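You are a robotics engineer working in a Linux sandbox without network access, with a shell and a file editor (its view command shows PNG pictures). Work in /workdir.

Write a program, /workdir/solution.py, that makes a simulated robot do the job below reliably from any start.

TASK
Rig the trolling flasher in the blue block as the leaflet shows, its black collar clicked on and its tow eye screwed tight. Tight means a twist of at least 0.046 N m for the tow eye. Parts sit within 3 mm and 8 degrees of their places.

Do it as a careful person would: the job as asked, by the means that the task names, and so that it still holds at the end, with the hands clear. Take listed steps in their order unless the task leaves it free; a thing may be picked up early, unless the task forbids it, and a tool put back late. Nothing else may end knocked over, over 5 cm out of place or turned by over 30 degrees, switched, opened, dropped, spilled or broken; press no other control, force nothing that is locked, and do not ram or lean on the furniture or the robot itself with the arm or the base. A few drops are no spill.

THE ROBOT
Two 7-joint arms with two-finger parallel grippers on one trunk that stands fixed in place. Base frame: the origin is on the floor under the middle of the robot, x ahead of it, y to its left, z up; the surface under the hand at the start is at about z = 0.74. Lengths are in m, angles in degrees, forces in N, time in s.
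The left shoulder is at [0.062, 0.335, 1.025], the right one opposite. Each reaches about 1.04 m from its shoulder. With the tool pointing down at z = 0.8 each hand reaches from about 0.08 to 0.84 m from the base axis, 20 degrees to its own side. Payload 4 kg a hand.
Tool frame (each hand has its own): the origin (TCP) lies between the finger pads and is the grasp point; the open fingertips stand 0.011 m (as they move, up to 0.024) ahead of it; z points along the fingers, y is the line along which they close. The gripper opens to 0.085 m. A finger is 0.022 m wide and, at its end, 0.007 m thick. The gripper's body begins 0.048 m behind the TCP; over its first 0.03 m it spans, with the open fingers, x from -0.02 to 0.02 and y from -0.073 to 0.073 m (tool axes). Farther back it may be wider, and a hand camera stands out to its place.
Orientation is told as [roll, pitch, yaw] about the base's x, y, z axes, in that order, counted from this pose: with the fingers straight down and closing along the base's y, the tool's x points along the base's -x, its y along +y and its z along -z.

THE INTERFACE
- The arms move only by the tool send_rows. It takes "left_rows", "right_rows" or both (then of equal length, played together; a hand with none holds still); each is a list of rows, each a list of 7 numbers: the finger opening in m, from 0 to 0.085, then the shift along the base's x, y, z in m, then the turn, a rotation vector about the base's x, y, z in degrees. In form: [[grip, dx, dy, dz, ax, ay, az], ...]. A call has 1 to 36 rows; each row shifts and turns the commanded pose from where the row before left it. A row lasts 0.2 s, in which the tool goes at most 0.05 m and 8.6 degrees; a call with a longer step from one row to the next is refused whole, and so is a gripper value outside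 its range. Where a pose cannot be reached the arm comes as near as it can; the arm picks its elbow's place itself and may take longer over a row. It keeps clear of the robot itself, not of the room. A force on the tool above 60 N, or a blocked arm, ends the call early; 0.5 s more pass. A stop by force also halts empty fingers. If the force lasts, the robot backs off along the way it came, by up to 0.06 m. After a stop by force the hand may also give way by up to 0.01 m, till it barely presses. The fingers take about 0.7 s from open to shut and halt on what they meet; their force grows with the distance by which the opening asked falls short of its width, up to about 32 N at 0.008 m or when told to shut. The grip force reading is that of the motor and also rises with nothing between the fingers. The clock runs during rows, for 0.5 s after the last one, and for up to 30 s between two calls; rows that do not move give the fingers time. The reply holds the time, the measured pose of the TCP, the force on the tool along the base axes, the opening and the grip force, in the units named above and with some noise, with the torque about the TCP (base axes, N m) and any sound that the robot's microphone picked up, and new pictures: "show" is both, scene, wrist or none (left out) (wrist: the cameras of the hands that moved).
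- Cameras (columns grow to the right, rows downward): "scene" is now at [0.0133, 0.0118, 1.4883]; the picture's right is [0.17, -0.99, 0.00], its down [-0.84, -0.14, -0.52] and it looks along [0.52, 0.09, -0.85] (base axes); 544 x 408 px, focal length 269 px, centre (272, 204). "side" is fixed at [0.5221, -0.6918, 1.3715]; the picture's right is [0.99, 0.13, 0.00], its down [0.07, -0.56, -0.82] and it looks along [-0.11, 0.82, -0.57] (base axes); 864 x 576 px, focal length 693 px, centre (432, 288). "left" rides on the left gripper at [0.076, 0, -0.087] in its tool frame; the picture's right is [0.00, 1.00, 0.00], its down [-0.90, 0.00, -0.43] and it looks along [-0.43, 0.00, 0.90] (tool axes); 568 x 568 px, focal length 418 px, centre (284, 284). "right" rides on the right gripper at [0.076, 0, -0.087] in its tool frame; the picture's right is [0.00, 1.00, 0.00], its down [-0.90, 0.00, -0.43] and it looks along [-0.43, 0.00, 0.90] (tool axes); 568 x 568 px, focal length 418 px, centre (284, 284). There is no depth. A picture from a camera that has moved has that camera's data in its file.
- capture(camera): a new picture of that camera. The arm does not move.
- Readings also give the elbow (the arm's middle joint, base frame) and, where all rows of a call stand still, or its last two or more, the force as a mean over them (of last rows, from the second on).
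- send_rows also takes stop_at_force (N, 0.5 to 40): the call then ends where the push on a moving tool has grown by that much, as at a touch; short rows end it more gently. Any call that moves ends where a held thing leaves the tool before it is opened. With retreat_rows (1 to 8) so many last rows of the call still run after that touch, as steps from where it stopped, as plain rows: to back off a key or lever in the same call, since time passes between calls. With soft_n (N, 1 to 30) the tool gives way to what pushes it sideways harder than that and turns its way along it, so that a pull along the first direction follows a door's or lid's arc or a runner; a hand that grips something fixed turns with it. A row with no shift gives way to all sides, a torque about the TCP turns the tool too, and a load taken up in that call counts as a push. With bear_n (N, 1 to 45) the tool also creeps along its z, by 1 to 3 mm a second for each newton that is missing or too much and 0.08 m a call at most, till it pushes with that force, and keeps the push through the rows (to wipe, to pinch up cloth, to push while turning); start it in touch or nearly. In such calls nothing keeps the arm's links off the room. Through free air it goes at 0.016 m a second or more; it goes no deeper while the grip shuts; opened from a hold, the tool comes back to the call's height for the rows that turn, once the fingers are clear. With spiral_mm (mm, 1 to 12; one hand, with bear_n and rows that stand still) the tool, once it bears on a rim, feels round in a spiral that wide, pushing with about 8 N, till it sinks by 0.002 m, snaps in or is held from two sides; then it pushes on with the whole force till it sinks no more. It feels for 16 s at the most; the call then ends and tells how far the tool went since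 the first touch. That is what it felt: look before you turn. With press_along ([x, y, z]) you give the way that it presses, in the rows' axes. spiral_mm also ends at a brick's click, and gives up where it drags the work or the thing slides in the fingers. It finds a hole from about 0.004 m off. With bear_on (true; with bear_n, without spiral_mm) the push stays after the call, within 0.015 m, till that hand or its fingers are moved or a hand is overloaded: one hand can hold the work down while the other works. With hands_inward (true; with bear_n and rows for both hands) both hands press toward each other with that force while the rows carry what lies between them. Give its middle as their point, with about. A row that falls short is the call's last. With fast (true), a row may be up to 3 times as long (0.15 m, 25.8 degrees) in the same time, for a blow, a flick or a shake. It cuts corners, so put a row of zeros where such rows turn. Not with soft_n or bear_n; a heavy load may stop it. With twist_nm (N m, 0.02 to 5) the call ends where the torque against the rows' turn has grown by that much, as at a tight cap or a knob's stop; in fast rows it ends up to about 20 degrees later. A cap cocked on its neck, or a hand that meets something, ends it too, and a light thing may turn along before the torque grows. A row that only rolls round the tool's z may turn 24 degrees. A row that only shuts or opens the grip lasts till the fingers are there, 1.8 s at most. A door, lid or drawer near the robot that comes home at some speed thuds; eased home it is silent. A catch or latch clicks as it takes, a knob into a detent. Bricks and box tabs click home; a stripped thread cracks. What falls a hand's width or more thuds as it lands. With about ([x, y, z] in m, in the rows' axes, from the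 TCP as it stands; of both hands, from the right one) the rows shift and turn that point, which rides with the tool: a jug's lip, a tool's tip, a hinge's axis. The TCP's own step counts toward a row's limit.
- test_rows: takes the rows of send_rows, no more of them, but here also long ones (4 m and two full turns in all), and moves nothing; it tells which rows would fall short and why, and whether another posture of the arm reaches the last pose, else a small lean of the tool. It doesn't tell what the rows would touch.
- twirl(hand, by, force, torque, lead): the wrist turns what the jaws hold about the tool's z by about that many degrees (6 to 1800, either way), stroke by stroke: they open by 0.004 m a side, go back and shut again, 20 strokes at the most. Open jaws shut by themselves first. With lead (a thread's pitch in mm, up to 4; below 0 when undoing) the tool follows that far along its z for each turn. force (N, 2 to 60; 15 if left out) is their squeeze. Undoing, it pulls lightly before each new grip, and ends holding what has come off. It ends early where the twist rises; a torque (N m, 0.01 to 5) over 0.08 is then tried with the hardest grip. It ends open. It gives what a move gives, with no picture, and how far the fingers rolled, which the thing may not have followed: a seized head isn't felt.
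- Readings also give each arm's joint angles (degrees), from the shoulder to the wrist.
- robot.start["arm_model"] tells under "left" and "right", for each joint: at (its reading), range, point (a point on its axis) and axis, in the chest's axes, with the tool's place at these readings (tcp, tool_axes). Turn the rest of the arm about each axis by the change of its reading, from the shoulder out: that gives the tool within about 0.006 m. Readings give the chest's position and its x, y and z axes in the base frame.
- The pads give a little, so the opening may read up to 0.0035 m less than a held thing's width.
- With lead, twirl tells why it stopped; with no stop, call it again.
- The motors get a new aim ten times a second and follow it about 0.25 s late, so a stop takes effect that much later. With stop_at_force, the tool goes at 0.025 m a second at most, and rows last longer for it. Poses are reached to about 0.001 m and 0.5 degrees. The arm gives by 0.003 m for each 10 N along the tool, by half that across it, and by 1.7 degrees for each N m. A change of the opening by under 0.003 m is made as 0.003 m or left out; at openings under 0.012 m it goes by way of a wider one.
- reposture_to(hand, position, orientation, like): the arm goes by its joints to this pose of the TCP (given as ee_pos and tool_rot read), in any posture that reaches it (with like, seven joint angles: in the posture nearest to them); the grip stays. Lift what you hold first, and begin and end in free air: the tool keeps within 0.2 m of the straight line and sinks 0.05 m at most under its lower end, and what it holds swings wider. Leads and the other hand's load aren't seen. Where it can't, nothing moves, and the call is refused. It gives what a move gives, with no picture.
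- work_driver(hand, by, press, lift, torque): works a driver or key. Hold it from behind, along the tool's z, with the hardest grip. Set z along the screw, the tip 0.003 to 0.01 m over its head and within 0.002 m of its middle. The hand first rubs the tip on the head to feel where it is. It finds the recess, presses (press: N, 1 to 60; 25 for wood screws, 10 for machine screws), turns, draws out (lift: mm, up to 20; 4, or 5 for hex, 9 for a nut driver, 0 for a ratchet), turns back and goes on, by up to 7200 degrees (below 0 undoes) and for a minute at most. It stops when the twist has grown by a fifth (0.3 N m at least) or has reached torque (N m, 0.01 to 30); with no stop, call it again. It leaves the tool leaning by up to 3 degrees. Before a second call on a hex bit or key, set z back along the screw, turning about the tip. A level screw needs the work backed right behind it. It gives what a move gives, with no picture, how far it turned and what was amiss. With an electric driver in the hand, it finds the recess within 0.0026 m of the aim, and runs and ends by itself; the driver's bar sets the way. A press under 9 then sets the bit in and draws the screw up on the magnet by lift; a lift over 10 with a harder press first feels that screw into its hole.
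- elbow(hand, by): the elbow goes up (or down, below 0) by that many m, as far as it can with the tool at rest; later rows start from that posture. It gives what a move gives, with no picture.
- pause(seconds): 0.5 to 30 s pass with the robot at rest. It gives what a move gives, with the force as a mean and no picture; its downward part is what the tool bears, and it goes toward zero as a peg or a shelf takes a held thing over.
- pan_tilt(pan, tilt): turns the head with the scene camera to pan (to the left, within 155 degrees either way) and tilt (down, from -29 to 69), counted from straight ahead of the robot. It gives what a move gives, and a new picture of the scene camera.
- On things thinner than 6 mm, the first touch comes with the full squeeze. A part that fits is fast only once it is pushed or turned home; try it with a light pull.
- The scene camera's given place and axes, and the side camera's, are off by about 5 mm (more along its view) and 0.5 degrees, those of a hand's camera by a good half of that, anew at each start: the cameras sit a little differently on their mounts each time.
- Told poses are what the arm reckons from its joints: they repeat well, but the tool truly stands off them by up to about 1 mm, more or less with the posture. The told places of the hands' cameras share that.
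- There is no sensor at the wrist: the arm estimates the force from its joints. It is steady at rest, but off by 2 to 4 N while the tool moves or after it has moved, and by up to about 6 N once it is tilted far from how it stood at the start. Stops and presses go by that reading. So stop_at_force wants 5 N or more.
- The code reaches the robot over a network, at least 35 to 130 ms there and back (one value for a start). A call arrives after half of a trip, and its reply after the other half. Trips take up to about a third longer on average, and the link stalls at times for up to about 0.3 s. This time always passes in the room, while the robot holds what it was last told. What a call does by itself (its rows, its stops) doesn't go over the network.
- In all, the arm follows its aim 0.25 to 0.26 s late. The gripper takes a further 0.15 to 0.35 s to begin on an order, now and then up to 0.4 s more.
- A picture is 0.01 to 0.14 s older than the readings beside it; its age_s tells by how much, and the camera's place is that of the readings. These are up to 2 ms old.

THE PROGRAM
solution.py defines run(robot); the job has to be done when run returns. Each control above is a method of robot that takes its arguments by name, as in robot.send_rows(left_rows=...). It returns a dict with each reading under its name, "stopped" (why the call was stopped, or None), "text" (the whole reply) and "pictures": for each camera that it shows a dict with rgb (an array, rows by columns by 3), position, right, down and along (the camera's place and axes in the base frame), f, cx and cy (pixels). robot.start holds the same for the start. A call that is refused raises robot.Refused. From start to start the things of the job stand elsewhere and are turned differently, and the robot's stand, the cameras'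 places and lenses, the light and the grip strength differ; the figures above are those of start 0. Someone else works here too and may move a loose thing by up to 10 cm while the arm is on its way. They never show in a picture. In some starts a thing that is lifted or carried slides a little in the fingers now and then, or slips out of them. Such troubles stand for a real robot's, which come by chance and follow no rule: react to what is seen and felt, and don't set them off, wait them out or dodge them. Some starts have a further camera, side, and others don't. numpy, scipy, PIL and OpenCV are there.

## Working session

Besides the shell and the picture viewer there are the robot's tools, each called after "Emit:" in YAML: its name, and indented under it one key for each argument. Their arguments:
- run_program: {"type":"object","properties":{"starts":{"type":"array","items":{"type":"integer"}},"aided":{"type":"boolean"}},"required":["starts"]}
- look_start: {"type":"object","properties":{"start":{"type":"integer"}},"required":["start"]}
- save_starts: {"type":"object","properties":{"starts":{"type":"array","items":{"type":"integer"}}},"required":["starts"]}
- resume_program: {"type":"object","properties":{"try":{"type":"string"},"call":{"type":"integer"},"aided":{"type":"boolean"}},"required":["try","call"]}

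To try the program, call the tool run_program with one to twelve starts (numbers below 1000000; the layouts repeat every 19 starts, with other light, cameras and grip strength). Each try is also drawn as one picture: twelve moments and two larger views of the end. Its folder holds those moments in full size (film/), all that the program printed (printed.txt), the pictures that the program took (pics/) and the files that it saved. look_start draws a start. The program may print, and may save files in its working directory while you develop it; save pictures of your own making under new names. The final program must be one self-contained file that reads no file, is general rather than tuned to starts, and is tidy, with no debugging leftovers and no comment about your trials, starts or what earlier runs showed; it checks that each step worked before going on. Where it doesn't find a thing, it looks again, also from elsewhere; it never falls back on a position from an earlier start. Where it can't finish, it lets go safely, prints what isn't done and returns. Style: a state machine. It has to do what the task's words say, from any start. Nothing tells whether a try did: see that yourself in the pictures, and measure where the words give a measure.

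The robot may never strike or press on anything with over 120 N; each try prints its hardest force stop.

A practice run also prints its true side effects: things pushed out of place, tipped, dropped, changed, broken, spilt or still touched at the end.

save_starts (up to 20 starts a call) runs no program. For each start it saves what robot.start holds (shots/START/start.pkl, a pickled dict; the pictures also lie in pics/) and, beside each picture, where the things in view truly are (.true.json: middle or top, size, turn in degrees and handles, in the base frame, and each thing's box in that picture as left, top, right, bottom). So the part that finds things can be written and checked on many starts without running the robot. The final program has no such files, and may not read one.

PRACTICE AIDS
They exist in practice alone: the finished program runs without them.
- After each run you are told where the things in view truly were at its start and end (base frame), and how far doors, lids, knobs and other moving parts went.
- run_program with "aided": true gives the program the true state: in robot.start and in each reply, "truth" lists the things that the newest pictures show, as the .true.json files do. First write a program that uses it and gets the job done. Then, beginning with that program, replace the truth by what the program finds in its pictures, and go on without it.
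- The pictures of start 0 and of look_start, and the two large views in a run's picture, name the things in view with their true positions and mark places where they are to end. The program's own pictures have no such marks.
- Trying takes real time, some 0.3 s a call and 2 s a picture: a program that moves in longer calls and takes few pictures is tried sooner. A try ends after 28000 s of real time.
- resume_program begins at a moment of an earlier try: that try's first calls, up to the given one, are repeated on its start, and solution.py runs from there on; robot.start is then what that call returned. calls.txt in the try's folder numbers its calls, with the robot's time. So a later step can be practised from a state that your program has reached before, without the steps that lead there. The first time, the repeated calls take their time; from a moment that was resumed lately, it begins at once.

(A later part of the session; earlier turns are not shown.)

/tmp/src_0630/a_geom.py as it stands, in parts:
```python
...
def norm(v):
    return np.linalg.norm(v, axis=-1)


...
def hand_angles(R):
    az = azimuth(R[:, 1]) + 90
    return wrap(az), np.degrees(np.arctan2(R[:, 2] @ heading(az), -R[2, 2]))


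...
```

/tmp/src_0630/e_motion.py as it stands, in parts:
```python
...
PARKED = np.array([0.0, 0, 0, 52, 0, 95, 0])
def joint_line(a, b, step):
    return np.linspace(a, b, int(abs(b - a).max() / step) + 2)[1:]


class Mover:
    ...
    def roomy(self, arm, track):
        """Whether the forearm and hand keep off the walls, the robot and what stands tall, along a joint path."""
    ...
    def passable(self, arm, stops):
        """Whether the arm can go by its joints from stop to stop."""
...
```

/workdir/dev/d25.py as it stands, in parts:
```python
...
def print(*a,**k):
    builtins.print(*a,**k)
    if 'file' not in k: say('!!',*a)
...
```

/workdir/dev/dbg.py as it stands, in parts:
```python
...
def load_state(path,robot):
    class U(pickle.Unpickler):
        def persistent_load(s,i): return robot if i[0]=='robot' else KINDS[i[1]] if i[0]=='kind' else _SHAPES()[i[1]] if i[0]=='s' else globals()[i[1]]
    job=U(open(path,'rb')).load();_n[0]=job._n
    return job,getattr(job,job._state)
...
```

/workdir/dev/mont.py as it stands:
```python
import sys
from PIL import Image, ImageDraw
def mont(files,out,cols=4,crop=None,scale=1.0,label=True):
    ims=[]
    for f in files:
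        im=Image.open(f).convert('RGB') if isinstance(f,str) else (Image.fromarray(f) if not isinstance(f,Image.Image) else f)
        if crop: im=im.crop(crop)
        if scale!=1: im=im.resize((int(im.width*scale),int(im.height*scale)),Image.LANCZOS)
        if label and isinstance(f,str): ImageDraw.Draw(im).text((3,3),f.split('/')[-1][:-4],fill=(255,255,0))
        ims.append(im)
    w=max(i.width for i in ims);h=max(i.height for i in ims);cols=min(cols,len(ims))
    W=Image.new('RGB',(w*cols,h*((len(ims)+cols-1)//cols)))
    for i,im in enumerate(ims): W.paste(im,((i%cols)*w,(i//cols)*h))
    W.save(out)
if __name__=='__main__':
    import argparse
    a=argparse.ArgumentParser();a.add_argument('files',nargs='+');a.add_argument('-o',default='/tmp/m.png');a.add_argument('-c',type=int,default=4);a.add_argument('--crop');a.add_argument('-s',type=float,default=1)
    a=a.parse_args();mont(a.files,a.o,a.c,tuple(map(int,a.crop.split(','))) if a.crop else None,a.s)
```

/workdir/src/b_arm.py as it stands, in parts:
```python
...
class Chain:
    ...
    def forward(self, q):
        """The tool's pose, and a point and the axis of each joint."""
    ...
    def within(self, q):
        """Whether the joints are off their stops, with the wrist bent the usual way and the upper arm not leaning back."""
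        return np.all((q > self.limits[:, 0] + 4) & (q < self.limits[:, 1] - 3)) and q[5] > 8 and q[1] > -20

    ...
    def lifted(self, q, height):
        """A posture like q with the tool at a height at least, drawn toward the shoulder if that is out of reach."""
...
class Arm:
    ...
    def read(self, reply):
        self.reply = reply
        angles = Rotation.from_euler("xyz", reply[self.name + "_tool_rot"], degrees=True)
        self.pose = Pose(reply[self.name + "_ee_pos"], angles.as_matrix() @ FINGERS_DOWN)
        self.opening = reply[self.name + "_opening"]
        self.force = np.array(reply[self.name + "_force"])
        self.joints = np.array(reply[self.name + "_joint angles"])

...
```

```bash
cd /workdir; grep -h "BOARD" runs/025_*/log.txt | tr '\n' ';' | cut -c1-1800; echo; grep -h -A3 "TEST slot" runs/025_*/log.txt | grep checked | cut -c1-200; for s in 89 92 96; do echo "=== $s"; awk '/== ck [0-9]+ check_rig/{f=1} f' runs/025_start$s/log.txt | cut -c1-190 | head -48; done
```

```text
BOARD [-0.0145  0.0052  0.0001] 0.0;BOARD [-0.0145  0.0052  0.0001] 0.0;BOARD [-0.0094 -0.0049  0.0001] 0.0;BOARD [-0.0044 -0.0049  0.0001] 0.0;BOARD [-0.005   0.0105  0.    ] 0.0;BOARD [-0.005   0.0055  0.    ] 0.0;BOARD [-0.0085  0.0037  0.0001] 0.0;BOARD [-0.0085 -0.0013  0.0001] 0.0;BOARD [ 0.0013 -0.0016  0.    ] 0.0;BOARD [ 0.0063 -0.0016  0.    ] 0.0;BOARD [0.0056 0.0109 0.    ] 0.0;BOARD [0.0006 0.0109 0.    ] 0.0;BOARD [-0.0045 -0.0043  0.    ] 0.0;BOARD [-0.0045 -0.0043  0.    ] 0.0;BOARD [0.001  0.0055 0.    ] 0.0;BOARD [0.001  0.0055 0.    ] 0.0;BOARD [0.0059 0.01   0.    ] 0.0;BOARD [0.0059 0.01   0.    ] 0.0;BOARD [-0.0046  0.0043  0.    ] 0.0;BOARD [-0.0046  0.0043  0.    ] 0.0;BOARD [0.0058 0.0005 0.    ] 0.0;BOARD [0.0058 0.0005 0.    ] 0.0;BOARD [ 0.0005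 -0.0051  0.    ] 0.0;BOARD [ 0.0005 -0.0051  0.    ] 0.0;

#096 checked leaf [ 0.4498 -0.0403  0.9128] lean 0.5 yaw -0.3  share 0.698 TRUE err [-1.5 -0.3 -1.2] tilt 2 yaw 0.0
#096 checked leaf [ 0.4498 -0.0905  0.9132] lean 0.6 yaw -0.3  share 0.703 TRUE err [-1.4 -0.3 -0.8] tilt 2 yaw 0.0
#236 checked leaf [ 0.5729 -0.0677  0.913 ] lean 0.1 yaw 90.4  share 0.712 TRUE err [-0.1  0.3 -1. ] tilt 1 yaw 89.0
#096 checked leaf [ 0.4435 -0.0405  0.9135] lean 0.3 yaw -0.4  share 0.663 TRUE err [ 0.6 -0.5 -1.5] tilt 2 yaw -1.0
#089 checked leaf [0.4975 0.0533 0.9133] lean 0.1 yaw -16.8  share 0.695 TRUE err [-1.6 -0.7 -0.7] tilt 2 yaw -16.0
#120 checked leaf [0.5247 0.0385 0.9126] lean 0.3 yaw -91.0  share 0.665 TRUE err [ 0.6  0.6 -1.4] tilt 1 yaw -91.0
#116 checked leaf [ 0.5249 -0.0615  0.9142] lean 0.4 yaw -90.7  share 0.656 TRUE err [-1.3  1.5  0.2] tilt 1 yaw -91.0
#102 checked leaf [ 0.5464 -0.0893  0.913 ] lean 0.6 yaw 1.5  share 0.721 TRUE err [-1.7  0.5 -1. ] tilt 2 yaw 1.0
=== 89
== ck 544 check_rig 18 tow eye t 1535.1
#147 rotor disc star [ 0.4256 -0.0418  0.8219] lean 0.6 yaw -3.2 d [-0.4 -1.4 -1. ] rot [ 1.4 -1.7 -3.4] share 0.550 TRUE err [ 0.6 -1.8  0.7] tilt 0 yaw -93.0
#148 rotor leaf carrier [ 0.4256 -0.041   0.8679] lean 0.4 yaw 89.4 d [-1.9 -0.9  0.6] rot [ 0.3  0.4 -1. ] share 0.476 TRUE err [ 0.5 -1.  -0.1] tilt 0 yaw -91.0
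TEST spin disc star -25
    swung 14 r t 1592.7 [ 0.3716 -0.0054  0.8385] [-34  52] F [1.2, 1.7, 2.2] o 0.014   
== ck 563 check_rig 18 disc star t 1595.7
!! Step 19: the right arm cannot make way.
== ck 566 recover 18 disc star t 1616.2
== ck 568 survey 18 disc star t 1619.2
!! Step 19: the right arm cannot make way.
== ck 568 recover 18 disc star t 1619.2
== ck 570 survey 18 disc star t 1622.3
!! Step 19: the right arm cannot make way.
== ck 570 recover 18 disc star t 1622.3
== ck 572 survey 18 disc star t 1625.3
!! Step 19: the right arm cannot make way.
== ck 572 recover 18 disc star t 1625.3
== ck 574 survey 18 disc star t 1628.3
!! Step 19: the right arm cannot make way.
== ck 574 recover 18 disc star t 1628.3
== ck 576 survey 18 disc star t 1631.3
!! Step 19: the right arm cannot make way.
== ck 576 recover 18 disc star t 1631.3
== ck 578 survey 18 disc star t 1634.3
!! Step 19: the right arm cannot make way.
== ck 578 finish 18 disc star t 1634.3
!! The flasher is rigged.
=== 92
== ck 576 check_rig 18 tow eye t 1667.0
#154 rotor disc star [ 0.4249 -0.0379  0.8233] lean 0.2 yaw -0.4 d [2.1 2.3 0.3] rot [0.7 1.2 0. ] share 0.541 TRUE err [-0.1  2.1  2.1] tilt 0 yaw -91.0
#155 rotor leaf carrier [ 0.4245 -0.0379  0.8694] lean 0.4 yaw 89.0 d [2.7 2.4 1.1] rot [-0.1 -0.5 -0.3] share 0.479 TRUE err [-0.5  2.1  1.4] tilt 0 yaw -2.0
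TEST spin disc star -25
    swung 14 r t 1719.4 [ 0.3683 -0.004   0.8409] [-31  52] F [-0.4, 1.9, 0.0] o 0.0137   
== ck 597 check_rig 18 disc star t 1722.2
!! Step 19: the right arm cannot make way.
== ck 599 recover 18 disc star t 1734.4
== ck 601 survey 18 disc star t 1737.2
!! Step 19: the right arm cannot make way.
== ck 601 recover 18 disc star t 1737.2
== ck 603 survey 18 disc star t 1740.1
!! Step 19: the right arm cannot make way.
== ck 603 recover 18 disc star t 1740.1
== ck 605 survey 18 disc star t 1743.1
!! Step 19: the right arm cannot make way.
== ck 605 recover 18 disc star t 1743.1
== ck 607 survey 18 disc star t 1746.1
!! Step 19: the right arm cannot make way.
== ck 607 recover 18 disc star t 1746.1
== ck 609 survey 18 disc star t 1749.0
!! Step 19: the right arm cannot make way.
== ck 609 recover 18 disc star t 1749.0
== ck 611 survey 18 disc star t 1752.0
!! Step 19: the right arm cannot make way.
== ck 611 finish 18 disc star t 1752.0
!! The flasher is rigged.
=== 96
== ck 550 check_rig 18 tow eye t 1513.9
#148 rotor disc star [0.5238 0.0125 0.8224] lean 0.0 yaw 105.0 d [-2.1  1.2 -0.3] rot [-0.4 -1.3 14.9] share 0.573 TRUE err [-0.2  2.5  1.2] tilt 1 yaw 15.0
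#149 rotor leaf carrier [0.5233 0.0109 0.8676] lean 0.2 yaw -0.3 d [ 0.   0.7 -0.4] rot [ 0.5  0.2 -0.4] share 0.493 TRUE err [ 0.3  0.9 -0.4] tilt 1 yaw 179.0
== ck 556 turn_square 18 disc star t 1526.2
    swung -17 r t 1554.7 [0.4785 0.06   0.8392] [-47  52] F [-0.9, 0.3, -0.2] o 0.0136   
== ck 566 check_rig 18 disc star t 1557.8
#150 rotor disc star [0.525  0.0089 0.823 ] lean 0.1 yaw 89.7 d [ 1.3 -3.6  0.6] rot [ -0.1   0.1 -15.3] share 0.595 TRUE err [ 0.  -2.1  1.8] tilt 1 yaw 0.0
#151 rotor leaf carrier [0.5259 0.0099 0.868 ] lean 0.7 yaw -15.9 d [ 2.6 -1.   0.4] rot [  0.2   0.6 -15.5] share 0.526 TRUE err [-0.2 -1.   0. ] tilt 1 yaw 164.0
== ck 573 turn_square 18 leaf carrier t 1582.5
    swung 18 r t 1594.7 [ 0.527  -0.0324  0.8692] [92 52] F [0.1, -1.6, 2.2] o 0.0088   
== ck 580 check_rig 18 leaf carrier t 1597.4
#152 rotor disc star [0.526  0.0088 0.8229] lean 0.5 yaw 94.0 d [ 0.9 -0.1 -0.1] rot [0.1 0.4 4.3] share 0.589 TRUE err [-0.  -1.2  1.7] tilt 1 yaw 4.0
#153 rotor leaf carrier [0.5274 0.0098 0.8685] lean 0.2 yaw -1.3 d [ 1.5 -0.1  0.5] rot [-0.3 -0.4 14.6] share 0.459 TRUE err [ 0.4 -0.2  0.5] tilt 1 yaw 178.0
TEST spin leaf carrier 12
    swung -14 r t 1615.6 [ 0.5156 -0.0318  0.8699] [75 52] F [0.4, -0.8, 2.2] o 0.0085   
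== ck 591 check_rig 18 leaf carrier t 1618.4
#154 rotor disc star [0.5258 0.0091 0.8227] lean 0.4 yaw 92.4 d [-0.2  0.3 -0.2] rot [ 0.2 -0.1 -1.6] share 0.570 TRUE err [-0.3 -1.9  1.5] tilt 1 yaw 2.0
#155 rotor leaf carrier [0.527  0.0101 0.8683] lean 0.4 yaw -12.0 d [-0.4  0.3 -0.2] rot [ -0.1   0.2 -10.8] share 0.485 TRUE err [-0.1 -0.9  0.3] tilt 1 yaw 168.0
== ck 595 turn_square 18 leaf carrier t 1625.9
    swung 14 r t 1637.7 [ 0.5275 -0.0328  0.8698] [92 52] F [0.2, 0.8, 1.1] o 0.0092   
== ck 602 check_rig 18 leaf carrier t 1640.9
#156 rotor disc star [0.5263 0.0085 0.8233] lean 0.4 yaw 102.1 d [ 0.5 -0.6  0.6] rot [-0.2  0.   9.7] share 0.573 TRUE err [ 0.3 -1.5  2.1] tilt 1 yaw 12.0
#157 rotor leaf carrier [0.5276 0.0092 0.8691] lean 0.4 yaw -1.0 d [ 0.6 -0.9  0.8] rot [ 0.  0. 11.] share 0.474 TRUE err [ 0.6 -1.9  1.1] tilt 1 yaw -179.0
== ck 606 turn_square 18 disc star t 1647.2
    swung -14 r t 1675.7 [0.4811 0.0566 0.8401] [-47  52] F [-1.3, 0.2, 0.1] o 0.0139   
== ck 617 check_rig 18 disc star t 1678.4
#158 rotor disc star [0.5262 0.0089 0.8231] lean 0.5 yaw 90.3 d [-0.1  0.4 -0.2] rot [  0.3  -0.1 -11.8] share 0.567 TRUE err [ 0.2 -1.1  1.9] tilt 1 yaw 0.0
#159 rotor leaf carrier [0.5274 0.01   0.8682] lean 0.8 yaw -11.6 d [-0.3  0.9 -0.9] rot [  0.1   0.4 -10.6] share 0.520 TRUE err [ 0.2 -0.9  0.2] tilt 1 yaw 169.0
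== ck 624 turn_square 18 leaf carrier t 1703.5
    swung 14 r t 1715.6 [ 0.5283 -0.0326  0.8695] [92 52] F [-0.7, -1.5, 2.2] o 0.0088   
== ck 631 check_rig 18 leaf carrier t 1718.4
#160 rotor disc star [0.5267 0.0092 0.8224] lean 0.4 yaw 97.0 d [ 0.5  0.3 -0.7] rot [-0.3  0.1  6.7] share 0.588 TRUE err [ 0.7 -0.8  1.2] tilt 2 yaw 8.0
#161 rotor leaf carrier [0.5275 0.0086 0.8693] lean 0.2 yaw -0.4 d [ 0.1 -1.4  1.1] rot [ 0.2 -0.7 11.2] share 0.502 TRUE err [ 0.5 -1.4  1.3] tilt 1 yaw -179.0
== ck 635 turn_square 18 disc star t 1724.7
    swung -9 r t 1752.8 [0.4811 0.0566 0.8391] [-47  52] F [-0.5, 1.1, 0.0] o 0.0143   
== ck 646 check_rig 18 disc star t 1755.8
#162 rotor disc star [0.5268 0.0081 0.8236] lean 0.1 yaw 89.0 d [ 0.1 -1.1  1.2] rot [ 0.  -0.3 -7.9] share 0.589 TRUE err [ 0.8 -1.9  2.4] tilt 1 yaw 0.0
#163 rotor leaf carrier [0.5271 0.0075 0.8696] lean 0.1 yaw -9.9 d [-0.4 -1.1  0.3] rot [-0.1 -0.1 -9.5] share 0.499 TRUE err [ 0.1 -2.4  1.6] tilt 1 yaw 173.0
== ck 653 turn_square 18 leaf carrier t 1780.5
    swung 12 r t 1792.1 [ 0.5286 -0.0361  0.8708] [92 52] F [-0.1, -0.4, 0.8] o 0.0082   
== ck 660 check_rig 18 leaf carrier t 1794.9
#164 rotor disc star [0.5268 0.0087 0.8227] lean 0.6 yaw 95.9 d [-0.   0.6 -0.9] rot [0.1 0.6 6.9] share 0.577 TRUE err [-0.2 -1.3  1.5] tilt 1 yaw 6.0
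#165 rotor leaf carrier [0.5274 0.0092 0.8682] lean 0.4 yaw 0.2 d [ 0.3  1.7 -1.4] rot [ 0.1  0.3 10.1] share 0.523 TRUE err [ 0.3 -0.7  0.2] tilt 1 yaw -179.0
== ck 664 turn_square 18 disc star t 1801.0
    swung -8 r t 1828.9 [0.4822 0.0564 0.8398] [-47  52] F [-0.8, 1.6, -1.9] o 0.0136   
== ck 675 check_rig 18 disc star t 1831.9
#166 rotor disc star [0.5269 0.0084 0.8232] lean 0.4 yaw 87.7 d [ 0.1 -0.4  0.5] rot [-0.7 -0.4 -8.2] share 0.575 TRUE err [-0.1 -1.6  2. ] tilt 1 yaw -1.0
#167 rotor leaf carrier [0.527  0.0083 0.8693] lean 0.3 yaw -9.2 d [-0.5 -1.   1.1] rot [-0.4 -0.6 -9.4] share 0.491 TRUE err [ 0.  -1.8  1.3] tilt 1 yaw 174.0
```

```bash
cd /workdir; for d in runs/02[235]_*; do awk '/== ck [0-9]+ check_rig/{f=1} f' $d/log.txt | grep rotor | head -2 | sed -E 's/.*rotor (disc star|leaf carrier).*lean [0-9.]+ yaw (\S+).*share (\S+).* yaw (\S+)$/\2(\4)/' | tr '\n' ' '; echo -n "| "; done; echo; cat > /tmp/p.py <<'E'
exec(open('/workdir/dev/env.py').read())
class R: pass
for d,ck in (('025_start89',563),('025_start89',568),('025_start92',597),('025_start92',601)):
    job,_=load_state('/workdir/runs/%s/ck_%04d.st'%(d,ck),R())
    for a in job.arms: print(a.name,a.pose.p,np.round(hand_angles(a.pose.R)),a.joints,a.chain.within(a.joints))
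    a=job.arms[0];tool,pts,_=a.chain.forward(a.joints)
    fist=np.linspace(pts[5],tool.p,5);posts=np.array([[0,0],*[e.chain.shoulder[:2] for e in job.arms]])
    print(' wrist',pts[5],'elbow',pts[3],norm(fist[:,None,:2]-posts).min(),norm(np.r_[np.linspace(pts[3],pts[5],6),fist][:,:2]).min())
    for h in (0.9,0.98,1.05,1.11,1.17):
        q=a.chain.lifted(a.joints,h);print('  ',h,q,q is not None and (a.chain.within(q),job.roomy(a,joint_line(a.joints,q,2.5)),job.passable(a,[a.joints,q]),job.roomy(a,joint_line(q,PARKED,2.5)),job.passable(a,[q,PARKED])))
print(a.chain.limits.T)
E
python3 /tmp/p.py
```

```text
| | | | | | | | | | | | -0.6(-91.0) -0.3(90.0) | | | | -1.0(-2.0) 90.7(0.0) | | | -3.7(-93.0) -95.6(176.0) | | | 89.2(-91.0) 89.7(90.0) | -0.4(-91.0) 0.3(-180.0) | 9.6(-81.0) 90.4(-88.0) | -3.2(-93.0) 89.4(-91.0) | 88.1(-92.0) 0.7(0.0) | -0.8(-90.0) -5.1(176.0) | -0.4(-91.0) 89.0(-2.0) | -0.5(-90.0) 0.1(90.0) | -0.2(-90.0) 89.4(-90.0) | -14.4(-104.0) -94.4(176.0) | 105.0(15.0) -0.3(179.0) | -2.1(-91.0) -5.1(178.0) | 87.6(-2.0) 90.9(91.0) | -1.4(-92.0) -0.7(179.0) | Traceback (most recent call last):
  File "/tmp/p.py", line 4, in <module>
    job,_=load_state('/workdir/runs/%s/ck_%04d.st'%(d,ck),R())
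          ~~~~~~~~~~^^^^^^^^^^^^^^^^^^^^^^^^^^^^^^^^^^^^^^^^^^
  File "<string>", line 81, in load_state
  File "<string>", line 80, in persistent_load
KeyError: 'Test'
```

```bash
cd /workdir; cat dev/brief.py; python3 dev/brief.py 025_start91 600 2300 | cut -c1-200 | head -150
```

```text
import sys,re
d='/workdir/runs/'+sys.argv[1];a,b=(map(float,sys.argv[2:4]) if len(sys.argv)>2 else (0,1e9));t=0;out=[]
for l in open(d+'/log.txt'):
    l=l.rstrip()
    m=re.match(r'== ck (\d+) (\w+) \d+ (.*) t ([\d.]+)',l)
    if m:
        t=float(m[4])
        if a<=t<=b and m[2] in('slide_part','put_back'): print('\n ck',m[1],m[2],end=' ')
        continue
    if not a<=t<=b or ' kept ' in l or ' slid ' in l or t<60 or l.startswith('    led') or ' over ' in l: continue
    l=re.sub(r' d \[.*?\] rot \[.*?\]','',l);l=re.sub(r'F \[.*?\] ','',l);l=re.sub(r'\s+',' ',l);l=re.sub(r'(\d\.\d\d\d)\d',r'\1',l).replace('[ ','[')
    m=re.match(r' (shut|touch|set down|in \S+|back) (\w) t (\d+)\S* \[.*?\] (\[.*?\])',l)
    if m: print('|',m[1],m[2],m[4],end=' ');continue
    print('\n'+l[:125].replace('share','q').replace('TRUE err','e').replace('located','loc'),end=' ')

#077 shaft rod [0.573 -0.089 0.986] lean 0.3 yaw 90.1 q 0.916 e [-1.6 0.4 1.6] tilt 0 yaw 90.0 
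#079 held leaf carrier [-0.006 -0. 0.020] lean 127.9 yaw -23.4 q 0.610 e [-0.8 0.3 -0.1] tilt 2 yaw -179.0 
 settled r t 617.7 [0.561 -0.086 1.035] [-15 52] o 0.014 [-0.2 -0.2 -0.3] 
 lowered to 209.0: -0.6 short r t 620.6 [0.561 -0.085 1.017] [-15 52] o 0.014 
#080 entered leaf carrier [0.573 -0.088 0.999] lean 0.2 yaw -0.4 q 0.000 e [-1.7 0.6 -0.4] tilt 1 yaw -179.0 
 lowered to 96.8: -0.7 short r t 626.8 [0.562 -0.085 0.905] [-15 52] o 0.014 
 lowered to 73.8: 3.5 short r t 632.2 [0.562 -0.086 0.886] [-15 52] o 0.014 stopped in row 19 (right hand): the forc 
#081 rigged leaf carrier [0.573 -0.089 0.869] lean 0.2 yaw -0.4 q 0.629 e [-1.6 -0.7 1.9] tilt 0 yaw -179.0 
#082 loc core tube [0.624 -0.214 0.769] lean 0.0 yaw -0.0 q 0.901 e [-0.8 0.9 0.3] tilt 0 yaw -90.0 | shut r [0 52] 
#084 held core tube [-0.004 -0. 0.018] lean 127.9 yaw -0.2 q 0.883 e [-0.8 0.9 -0.3] tilt 0 yaw -90.0 
 [REFUSED reposture_to] it found no way there; nothing moved {'hand': 'right', 'position': [0.48, -0.33, 1.38], 'orientation' 
 [STOP 276] stopped (right hand): the held thing left the tool; the commanded pose is now the measured one [0.061, 0.335, 1.4 
 [276 t=700.6] ['heard: thud'] 
!! Step 9: the core tube slipped from the fingers. 
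#094 survey core tube [0.389 -0.019 0.757 ] lean 90.0 yaw 117.3 q 0.273 
#105 survey core tube [0.389 -0.038 0.757] lean 90.8 yaw -86.4 q 0.275 
#106 loc core tube [0.389 -0.039 0.757] lean 91.1 yaw -87.5 q 0.184 e [-152.4 97. -67. ] tilt 86 yaw -90.0 
!! Step 9: the core tube is not where it was. 
#116 survey core tube [0.524 -0.110 0.770] lean 0.0 yaw -0.0 q 0.288 
#127 survey core tube [0.543 -0.070 0.769] lean 0.0 yaw -0.0 q 0.291 
#128 loc core tube [0.492 -0.056 0.763] lean 91.4 yaw -143.4 q 0.180 e [-38.9 74.6 -60.5] tilt 86 yaw -90.0 
!! Step 9: the core tube is not where it was. 
#138 survey core tube [0.389 -0.003 0.757] lean 89.3 yaw 98.0 q 0.211 
#148 survey core tube [0.389 -0.008 0.756] lean 90.4 yaw -114.4 q 0.246 
!! Step 9: the core tube is not to be seen. 
#158 survey core tube [0.390 -0.059 0.759] lean 92.5 yaw -91.4 q 0.241 
#168 survey core tube [0.389 -0.059 0.757] lean 90.6 yaw -103.6 q 0.237 
!! Step 9: the core tube is not to be seen. 
#178 survey core tube [0.389 -0.020 0.757] lean 89.5 yaw 93.9 q 0.218 
#188 survey core tube [0.524 -0.106 0.770] lean 0.0 yaw -0.0 q 0.307 
#189 loc core tube [0.506 -0.120 0.763 ] lean 88.6 yaw 5.8 q 0.555 e [-21.7 3.1 -60.6] tilt 86 yaw -90.0 
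#190 loc core tube [0.511 -0.122 0.77 ] lean 0.0 yaw -0.0 q 0.740 e [-30.3 0.1 -40.6] tilt 86 yaw -90.0 
#191 loc core tube [0.511 -0.120 0.769] lean 3.5 yaw -0.1 q 0.521 e [-30.4 1.5 -41.3] tilt 86 yaw -90.0 
 ck 488 slide_part | touch r [60 25] 
#192 loc core tube [0.497 -0.095 0.763] lean 91.7 yaw -133.6 q 0.856 e [-1. -0.3 0.3] tilt 90 yaw -41.0 
#193 loc core tube [0.496 -0.094 0.762] lean 89.2 yaw 52.3 q 0.908 e [-1.3 0.3 0.1] tilt 90 yaw -41.0 
 ck 510 slide_part | touch l [-38 38] 
 [STOP 522] stopped in row 5 (left hand): the held thing left the tool; the commanded pose is now the measured one [0.349, 0. 
#194 loc core tube [0.495 -0.095 0.764 ] lean 89.9 yaw -28.8 q 0.850 e [-0.8 0.7 1.1] tilt 90 yaw -44.0 
#195 loc core tube [0.494 -0.095 0.763] lean 89.1 yaw 17.7 q 0.900 e [-1.7 0.7 0.3] tilt 90 yaw -44.0 
 ck 536 slide_part | touch l [-27 38] 
 [STOP 546] stopped in row 6 (left hand): the held thing left the tool; the commanded pose is now the measured one [0.309, 0. 
#196 loc core tube [0.495 -0.102 0.765 ] lean 89.3 yaw 62.6 q 0.873 e [-0.2 0.9 2.2] tilt 90 yaw -46.0 
#197 loc core tube [0.494 -0.102 0.763] lean 87.7 yaw 104.2 q 0.876 e [-0.9 0.5 0.8] tilt 90 yaw -46.0 
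 ck 561 slide_part | touch l [-31 38] 
 [STOP 570] stopped in row 4 (left hand): the held thing left the tool; the commanded pose is now the measured one [0.315, 0. 
#198 loc core tube [0.491 -0.105 0.764] lean 89.9 yaw 133.7 q 0.800 e [-2.3 -1.3 1.5] tilt 90 yaw 134.0 
#199 loc core tube [0.491 -0.103 0.763] lean 86.8 yaw 115.4 q 0.905 e [-1.5 0.2 1.1] tilt 90 yaw 134.0 
!! Step 9: the core tube does not come to lie as it should. 
#210 loc core tube [0.492 -0.103 0.763] lean 89.4 yaw 130.3 q 0.897 e [-1.3 0.4 0.3] tilt 90 yaw 134.0 
 ck 610 slide_part | touch l [-20 25] 
 [STOP 618] stopped in row 4 (left hand): the held thing left the tool; the commanded pose is now the measured one [0.233, 0. 
#211 loc core tube [0.489 -0.107 0.765] lean 90.0 yaw 147.0 q 0.751 e [-2.4 -1.6 2.1] tilt 90 yaw 134.0 
#212 loc core tube [0.491 -0.106 0.763] lean 89.9 yaw 120.6 q 0.886 e [-0.7 0.2 0.6] tilt 90 yaw 134.0 
 ck 629 slide_part | touch l [-30 25] 
 [STOP 637] stopped in row 5 (left hand): the held thing left the tool; the commanded pose is now the measured one [0.244, 0. 
#213 loc core tube [0.489 -0.109 0.764] lean 90.2 yaw 153.5 q 0.709 e [-4.2 -2.6 1.5] tilt 90 yaw 134.0 
#214 loc core tube [0.492 -0.106 0.764] lean 91.4 yaw 159.4 q 0.893 e [-1.5 0.6 0.8] tilt 90 yaw 134.0 
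 ck 648 slide_part | touch l [-21 25] 
 [STOP 656] stopped in row 4 (left hand): the held thing left the tool; the commanded pose is now the measured one [0.232, 0. 
#215 loc core tube [0.491 -0.108 0.763] lean 85.0 yaw 47.7 q 0.742 e [-2.3 -1.1 1.4] tilt 90 yaw 134.0 
#216 loc core tube [0.491 -0.106 0.762] lean 85.9 yaw 76.9 q 0.899 e [-1.4 0.4 0.7] tilt 90 yaw 134.0 
 ck 668 slide_part | touch l [-28 25] 
 [STOP 676] stopped in row 5 (left hand): the held thing left the tool; the commanded pose is now the measured one [0.242, 0. 
#217 loc core tube [0.49 -0.105 0.764] lean 89.9 yaw 1.6 q 0.863 e [-0.4 -0.2 1.1] tilt 90 yaw 134.0 
#218 loc core tube [0.489 -0.105 0.763 ] lean 89.6 yaw 98.1 q 0.896 e [-1.2 -0.2 0.1] tilt 90 yaw 134.0 
 ck 686 slide_part | touch l [-37 25] 
#219 loc core tube [0.436 -0.100 0.763] lean 89.9 yaw -36.3 q 0.854 e [-0.5 0.5 0.7] tilt 90 yaw 142.0 | shut l [-128 -24] 
#221 held core tube [0.006 0.000 0.020] lean 114.2 yaw -7.8 q 0.922 e [0.1 0.2 1. ] tilt 90 yaw 143.0 
#222 shaft rod [0.569 -0.088 0.986] lean 1.1 yaw 90.1 q 0.934 e [-1.5 0.5 1.6] tilt 1 yaw 90.0 
#224 held core tube [0.006 0.000 0.019] lean 112.5 yaw -8.4 q 0.905 e [-0.7 0.2 -0.4] tilt 178 yaw 174.0 
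 settled l t 2075.8 [0.562 -0.068 1.002] [-73 68] o 0.01 [-0.3 -0.1 -0.3] 
 lowered to 209.0: -0.3 short l t 2078.8 [0.562 -0.068 0.984] [-73 68] o 0.01 
#225 entered core tube [0.568 -0.089 0.983] lean 1.2 yaw -69.8 q 0.000 e [-0.5 0.1 -0.8] tilt 178 yaw 174.0 
 lowered to 130.8: -0.2 short l t 2083.6 [0.565 -0.068 0.906] [-73 68] o 0.01 
 lowered to 107.8: 9.8 short l t 2088.4 [0.564 -0.068 0.893] [-73 69] o 0.01 stopped in row 17 (left hand): the force 
#226 rigged core tube [0.571 -0.089 0.887] lean 1.7 yaw -69.9 q 0.827 e [-1.4 0.8 1.3] tilt 179 yaw 170.0 
#227 loc leaf [0.608 -0.408 0.833] lean 0.6 yaw 4.0 q 0.679 e [-2.2 1.4 -0.1] tilt 1 yaw 0.0 | shut r [3 -8] 
#228 rotor leaf carrier [0.571 -0.088 0.868 ] lean 0.7 yaw 8.1 q 0.631 e [-1. 1.1 -0. ] tilt 1 yaw -173.0 | in 0.2 r [-83 -8] 
 turned 7 r t 2137.7 [0.577 -0.110 0.929] [-76 -8] o 0.001 
#230 rigged leaf [0.577 -0.109 0.913] lean 0.7 yaw -74.9 q 0.688 e [-1.6 2. -0.8] tilt 2 yaw -77.0 
#231 loc leaf [0.609 -0.364 0.834 ] lean 0.4 yaw 3.9 q 0.690 e [-1.5 0.9 -0. ] tilt 1 yaw 0.0 | shut r [3 -8] 
#232 rotor leaf carrier [0.574 -0.089 0.868] lean 0.4 yaw 11.7 q 0.632 e [-1.1 -0.1 0.1] tilt 0 yaw -168.0 | in 0.1 r [101 -8] 
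 turned -12 r t 2185.4 [0.573 -0.065 0.930] [89 -8] o 0.001 
#234 rigged leaf [0.574 -0.067 0.913] lean 0.4 yaw 90.1 q 0.866 e [1. 0.8 -0.8] tilt 1 yaw 89.0 
TEST slot 
#235 rotor leaf carrier [0.573 -0.089 0.868 ] lean 0.1 yaw 0.4 q 0.586 e [-1. 0.2 -0. ] tilt 1 yaw -179.0 
#236 checked leaf [0.572 -0.067 0.913 ] lean 0.1 yaw 90.4 q 0.712 e [-0.1 0.3 -1. ] tilt 1 yaw 89.0 
#237 loc leaf [0.609 -0.319 0.834] lean 0.3 yaw 3.5 q 0.754 e [-1.9 1. 0. ] tilt 1 yaw 0.0 | shut r [3 -7] 
#238 rotor leaf carrier [0.572 -0.089 0.868] lean 0.5 yaw 0.5 q 0.558 e [-1.7 0.4 0.2] tilt 1 yaw -179.0 | in 0.2 r [180 -8] 
 turned -30 r t 2248.4 [0.552 -0.077 0.932] [149 -8] o 0.001 
#240 rigged leaf [0.553 -0.078 0.913] lean 0.5 yaw 150.1 q 0.841 e [0.3 -0.4 -0.9] tilt 2 yaw 149.0 
#241 loc leaf [0.609 -0.274 0.834 ] lean 0.2 yaw 3.6 q 0.702 e [-1.9 1. 0. ] tilt 1 yaw 0.0 | shut r [3 -8] 
#242 rotor leaf carrier [0.572 -0.089 0.868] lean 0.7 yaw -29.5 q 0.594 e [-0.6 -0.1 0.4] tilt 1 yaw 151.0 | in 0.2 r [-30 -7] 
 turned 30 r t 2290.0 [0.594 -0.089 0.931] [-1 -7] o 0.001 
#244 rigged leaf [0.593 -0.089 0.913] lean 0.7 yaw 0.1 q 0.730 e [0.1 0.8 -1.3] tilt 2 yaw -1.0 
#245 loc leaf hood [0.404 -0.150 0.772] lean 0.0 yaw 3.1 q 0.777 e [-0.6 0.7 0.5] tilt 0 yaw 51.0 
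```

```bash
cd /workdir; sed -i "s/else globals()\[i\[1\]\]$/else globals().get(i[1],Rigger)/" dev/dbg.py; python3 /tmp/p.py; cat dev/mv.py; python3 dev/mv.py 025_start91 268 277 | cut -c1-260
```

```text
right [0.3408 0.0135 0.839 ] [-34.  52.] [  69.2   51.6  -18.1   98.1   59.4   79.2 -156.4] True
left [0.4761 0.329  1.3797] [ 0. 33.] [ 6.5 -0.1  6.5 52.1  0.1 95.1 -0.2] True
 wrist [0.1383 0.1498 1.0298] elbow [ 0.182  -0.0247  1.2877] 0.1914777717742066 0.17053474663673746
   0.9 [  68.2774   44.9142  -19.5575   97.1289   56.8827   83.7134 -150.2808] (np.True_, True, True, True, False)
   0.98 [  67.2692   37.2186  -21.0767   93.4073   54.3123   90.5007 -141.3786] (np.True_, False, False, False, False)
   1.05 [  66.6125   31.883   -22.1261   87.9014   53.2382   97.1725 -133.1002] (np.True_, False, False, True, True)
   1.11 [  66.2779   28.5694  -22.9346   81.4776   53.4983  103.3788 -125.6938] (np.True_, False, False, False, False)
   1.17 [  66.6583   26.4838  -23.0646   73.342    54.9435  109.7681 -117.651 ] (np.True_, False, False, False, False)
right [0.3409 0.0135 0.8389] [-34.  52.] [  69.2   51.6  -18.1   98.1   59.4   79.2 -156.3] True
left [0.4761 0.3288 1.3797] [ 0. 33.] [ 6.4 -0.1  6.4 52.1  0.1 95.1 -0.2] True
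 wrist [0.1383 0.1498 1.0298] elbow [ 0.182  -0.0247  1.2877] 0.1914777717742066 0.17053474663673746
   0.9 [  68.2774   44.9142  -19.5575   97.1289   56.8827   83.7134 -150.1808] (np.True_, True, True, True, False)
   0.98 [  67.2692   37.2186  -21.0767   93.4073   54.3123   90.5007 -141.2786] (np.True_, False, False, False, False)
   1.05 [  66.6125   31.883   -22.1261   87.9014   53.2382   97.1725 -133.0002] (np.True_, False, False, True, True)
   1.11 [  66.2779   28.5694  -22.9346   81.4776   53.4983  103.3788 -125.5938] (np.True_, False, False, False, False)
   1.17 [  66.6583   26.4838  -23.0646   73.342    54.9435  109.7681 -117.551 ] (np.True_, False, False, False, False)
right [0.3372 0.0144 0.8405] [-31.  52.] [  70.2   50.7  -17.9  100.5   60.8   77.7 -156.6] True
left [0.4757 0.3287 1.3794] [ 0. 33.] [ 2.5 -0.3  2.6 52.3 -0.1 94.8 -0.1] True
 wrist [0.1276 0.1399 1.0303] elbow [ 0.1752 -0.0265  1.2928] 0.18937445748915196 0.16120471777399495
   0.9 [  69.2145   43.9275  -19.4191   99.5292   58.0741   82.0778 -150.2371] (np.True_, False, False, False, False)
   0.98 [  68.0931   36.0182  -21.0309   95.7961   55.1824   88.7547 -140.9472] (np.True_, False, False, False, False)
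   1.05 [  67.3187   30.5195  -22.154    90.2875   53.8324   95.3399 -132.3972] (np.True_, False, False, False, False)
   1.11 [  66.9045   27.0787  -22.9644   83.8877   53.8266  101.4567 -124.8264] (np.True_, False, False, False, False)
   1.17 [  67.1843   24.8799  -23.1208   75.8264   54.9845  107.7729 -116.7393] (np.True_, False, False, False, False)
right [0.3375 0.0143 0.8405] [-31.  52.] [  70.1   50.6  -17.9  100.5   60.8   77.6 -156.6] True
left [0.4761 0.3288 1.379 ] [ 0. 33.] [ 2.5 -0.2  2.6 52.3 -0.1 94.8 -0.1] True
 wrist [0.1284 0.1398 1.0311] elbow [ 0.1756 -0.0272  1.2933] 0.18983090053237528 0.16162864948861813
   0.9 [  69.118    43.8726  -19.4127   99.5177   58.0787   81.9588 -150.2616] (np.True_, False, False, True, False)
   0.98 [  67.9952   35.9729  -21.0264   95.7683   55.172    88.6415 -140.9649] (np.True_, False, False, False, False)
   1.05 [  67.2211   30.4846  -22.1498   90.2455   53.8094   95.2331 -132.4148] (np.True_, False, False, False, False)
   1.11 [  66.8037   27.0548  -22.9677   83.8329   53.7956  101.3594 -124.8494] (np.True_, False, False, False, False)
   1.17 [  67.088    24.8669  -23.1221   75.7578   54.9425  107.6845 -116.7688] (np.True_, False, False, False, False)
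[[-175. -126. -175.    2. -175. -117. -175.]
 [ 175.  126.  175.  145.  175.  117.  175.]]
import pickle,sys,numpy as np
def moves(run):
    f=open('/workdir/runs/%s/moves.log'%run,'rb');out=[]
    while True:
        try: out.append(pickle.load(f))
        except EOFError: return out
def show(run,a,b):
    for n,k,kw,r in moves(run):
        if a<=n<=b:
            h=kw.get('hand') or ('left' if 'left_rows' in kw else 'right')
            rows=kw.get(h+'_rows');d=''
            if rows:
                rows=np.array(rows);d='n%d g%.4f d%s r%s'%(len(rows),rows[-1,0],np.round(rows[:,1:4].sum(0)*1000,1),np.round(rows[:,4:].sum(0),0))
            o={a:b for a,b in kw.items() if a not in(h+'_rows','hand','position','orientation','like','show')}
            ex=' | '.join(l for l in r.get('text','').splitlines() if not l.startswith(('t:','left_','right_','chest','head pan','stopped','hardest')) and 'joints allow' not in l)[:100]
            print(n,k[:4],h[0],r['t'],d,o or '',r[h+'_ee_pos'],'F',r[h+'_force'],'o',r[h+'_opening'],'f',r[h+'_finger_force'],(r['stopped'] or '')[:60],ex)
if __name__=='__main__': show(sys.argv[1],int(sys.argv[2]),int(sys.argv[3]))
268 send r 674.7 n6 g0.0230 d[  0.    0.  -16.4] r[0. 0. 0.] {'stop_at_force': 10} [0.6123, -0.2142, 0.784] F [2.5, 0.4, 0.3] o 0.0228 f 0.2  
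269 send r 676.5 n3 g0.0000 d[0. 0. 0.] r[0. 0. 0.]  [0.6123, -0.2143, 0.7845] F [0.7, -0.9, 1.1] o 0.0108 f 51.4  
270 send r 678.2 n6 g0.0000 d[-0. -0. 45.] r[0. 0. 0.]  [0.6122, -0.2141, 0.8294] F [0.3, 1.9, 0.4] o 0.0108 f 51.5  
271 send r 679.5 n3 g0.0000 d[ 0.  0. 40.] r[0. 0. 0.]  [0.6122, -0.214, 0.8697] F [0.7, 2.5, -0.8] o 0.0108 f 51.2  
272 repo r 683.6   [0.7279, -0.3573, 1.1335] F [2.2, 2.3, -2.2] o 0.0108 f 52.2  
273 repo r 688.0   [0.6389, -0.5123, 1.2613] F [5.2, 1.5, 0.2] o 0.0108 f 51.9  
274 repo r 692.2   [0.5434, -0.4942, 1.2776] F [4.5, -1.5, 0.4] o 0.0108 f 51.8  
275 repo r 695.5   [0.4762, -0.3283, 1.38] F [1.4, 0.6, 0.0] o 0.0108 f 51.1  
276 repo r 700.6   [0.5666, -0.1235, 1.0932] F [2.5, -0.2, 0.7] o 0.0 f 41.3 stopped (right hand): the held thing left the tool; the comm heard: thud
```

```bash
cd /workdir; python3 dev/brief.py 025_start95 0 330 | cut -c1-220 | head -60; echo; echo ======; grep -n -B8 -A14 "red bead is not between" runs/025_start95/log.txt | grep -v kept | cut -c1-200
```

```text
#021 loc shaft [0.449 0.139 0.772 ] lean 89.6 yaw -19.2 q 0.722 e [-0.4 0.2 0.5] tilt 90 yaw 0.0 | shut l [-90 -32] 
#022 block block [0.524 0.059 0.759] lean 0.0 yaw 90.0 q 0.986 | in -0.6 l [-92 58] | in -2.3 l [-91 58] | in 0.1 l [-91 58] | in 0.4 l [-91 59] | in 0.1 l [-92 58] | in -3.1 l [-91 58] | in -2.6 l [-91 58] | in -3.2 l [
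!! Step 1: the shaft does not go into the block. 
#023 block block [0.524 0.06 0.759 ] lean 0.0 yaw 90.0 q 0.949 | in 16.7 l [-91 58] 
 home 16.9 l t 182.0 [0.525 0.073 0.815] [-91 59] o 0.003 
#024 rigged shaft [0.524 0.06 0.808] lean 0.0 yaw 90.0 q 0.302 e [-0.3 -0. 1. ] tilt 0 yaw -90.0 
#025 loc keel weight [0.462 0.297 0.766] lean 0.0 yaw 0.3 q 0.813 e [-0. -0.8 0.1] tilt 0 yaw -41.0 | shut l [60 52] 
#027 held keel weight [-0.006 -0. 0.019] lean 129.0 yaw 70.0 q 0.785 e [-0.1 -0.6 0.1] tilt 0 yaw -45.0 
#028 shaft rod [0.524 0.059 0.985] lean 0.1 yaw 90.0 q 0.957 e [-0.4 -0.2 1. ] tilt 0 yaw -90.0 
#030 held keel weight [-0.005 -0. 0.019] lean 129.6 yaw 69.7 q 0.795 e [-1.2 -0.2 1.1] tilt 1 yaw -95.0 
 settled l t 232.1 [0.513 0.057 1.014] [10 51] o 0.017 [0.1 -0.1 0.1] 
 lowered to 209.0: -0.6 short l t 235.3 [0.513 0.057 0.995] [10 51] o 0.017 
#031 entered keel weight [0.524 0.059 0.979 ] lean 0.1 yaw -49.9 q 0.000 e [-0.4 -0.1 1. ] tilt 2 yaw -96.0 
 lowered to 43.0: -0.9 short l t 243.7 [0.513 0.057 0.829] [10 51] o 0.017 
 lowered to 20.0: 5.5 short l t 248.8 [0.513 0.057 0.812] [10 51] o 0.017 stopped in row 19 (left hand): the force 
#032 rigged keel weight [0.524 0.06 0.795] lean 0.1 yaw -50.0 q 0.649 e [-1.3 -0. 0.5] tilt 1 yaw -96.0 
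#033 loc green bead [0.618 -0.070 0.763] lean 0.0 yaw -0.1 q 0.855 e [-0.4 -0.1 0.2] tilt 0 yaw 88.0 | shut l [-90 52] 
#035 held green bead [-0.007 0. 0.020] lean 128.1 yaw -90.0 q 0.899 e [-0.4 0.3 1.1] tilt 0 yaw 88.0 
#036 shaft rod [0.529 0.059 0.985] lean 1.2 yaw 90.0 q 0.949 e [-0.1 -0.1 1. ] tilt 1 yaw -90.0 
#038 held green bead [-0.006 0. 0.02 ] lean 127.0 yaw -90.1 q 0.761 e [-0.6 -0.2 1.2] tilt 0 yaw 107.0 
 settled l t 311.5 [0.526 0.071 1.011] [-70 53] o 0.013 [0.2 0.1 -0.4] 
 lowered to 209.0: -1.0 short l t 314.5 [0.526 0.070 0.993 ] [-70 53] o 0.013 
#039 entered green bead [0.530 0.059 0.975] lean 1.2 yaw 19.7 q 0.000 e [-0.9 0.5 0.5] tilt 2 yaw 107.0 
 lowered to 59.0: -0.1 short l t 322.1 [0.523 0.071 0.843] [-70 53] o 0.013 
 lowered to 36.0: 5.9 short l t 327.4 [0.522 0.071 0.826] [-70 53] o 0.013 stopped in row 20 (left hand): the force 
#040 rigged green bead [0.525 0.06 0.808] lean 1.2 yaw 19.9 q 0.639 e [-0.3 -0. 0.5] tilt 1 yaw 106.0 

======
148-== ck 227 draw_back 5 collar t 511.9
149-#060 rigged collar [0.5261 0.06   0.8271] lean 1.0 yaw 10.1  share 0.599 TRUE err [ 1.1 -0.   0.7] tilt 0 yaw -108.0
150-== ck 229 next_part 6 collar t 514.6
151-== ck 229 approach 6 red bead t 514.6
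152-#061 located red bead [ 0.4155 -0.0287  0.7633] lean 0.0 yaw -0.0 d [ 0.3 -0.3  0. ] rot [ 0. -0. -0.] share 0.765 TRUE err [-0.5 -0.7  0.3] tilt 0 yaw 78.0
153-== ck 236 approach 6 red bead t 542.6
154-== ck 236 take 6 red bead t 542.6
155-    shut l t 559.5 [ 0.4046 -0.029   0.7819] [ 0 52] F [1.7, 3.8, 1.9] o 0.0 [ 0.9 -0.3 -0.7]  
156:!! Step 7: the red bead is not between the fingers.
157-== ck 244 recover 6 red bead t 561.1
158-== ck 247 survey 6 red bead t 565.1
```

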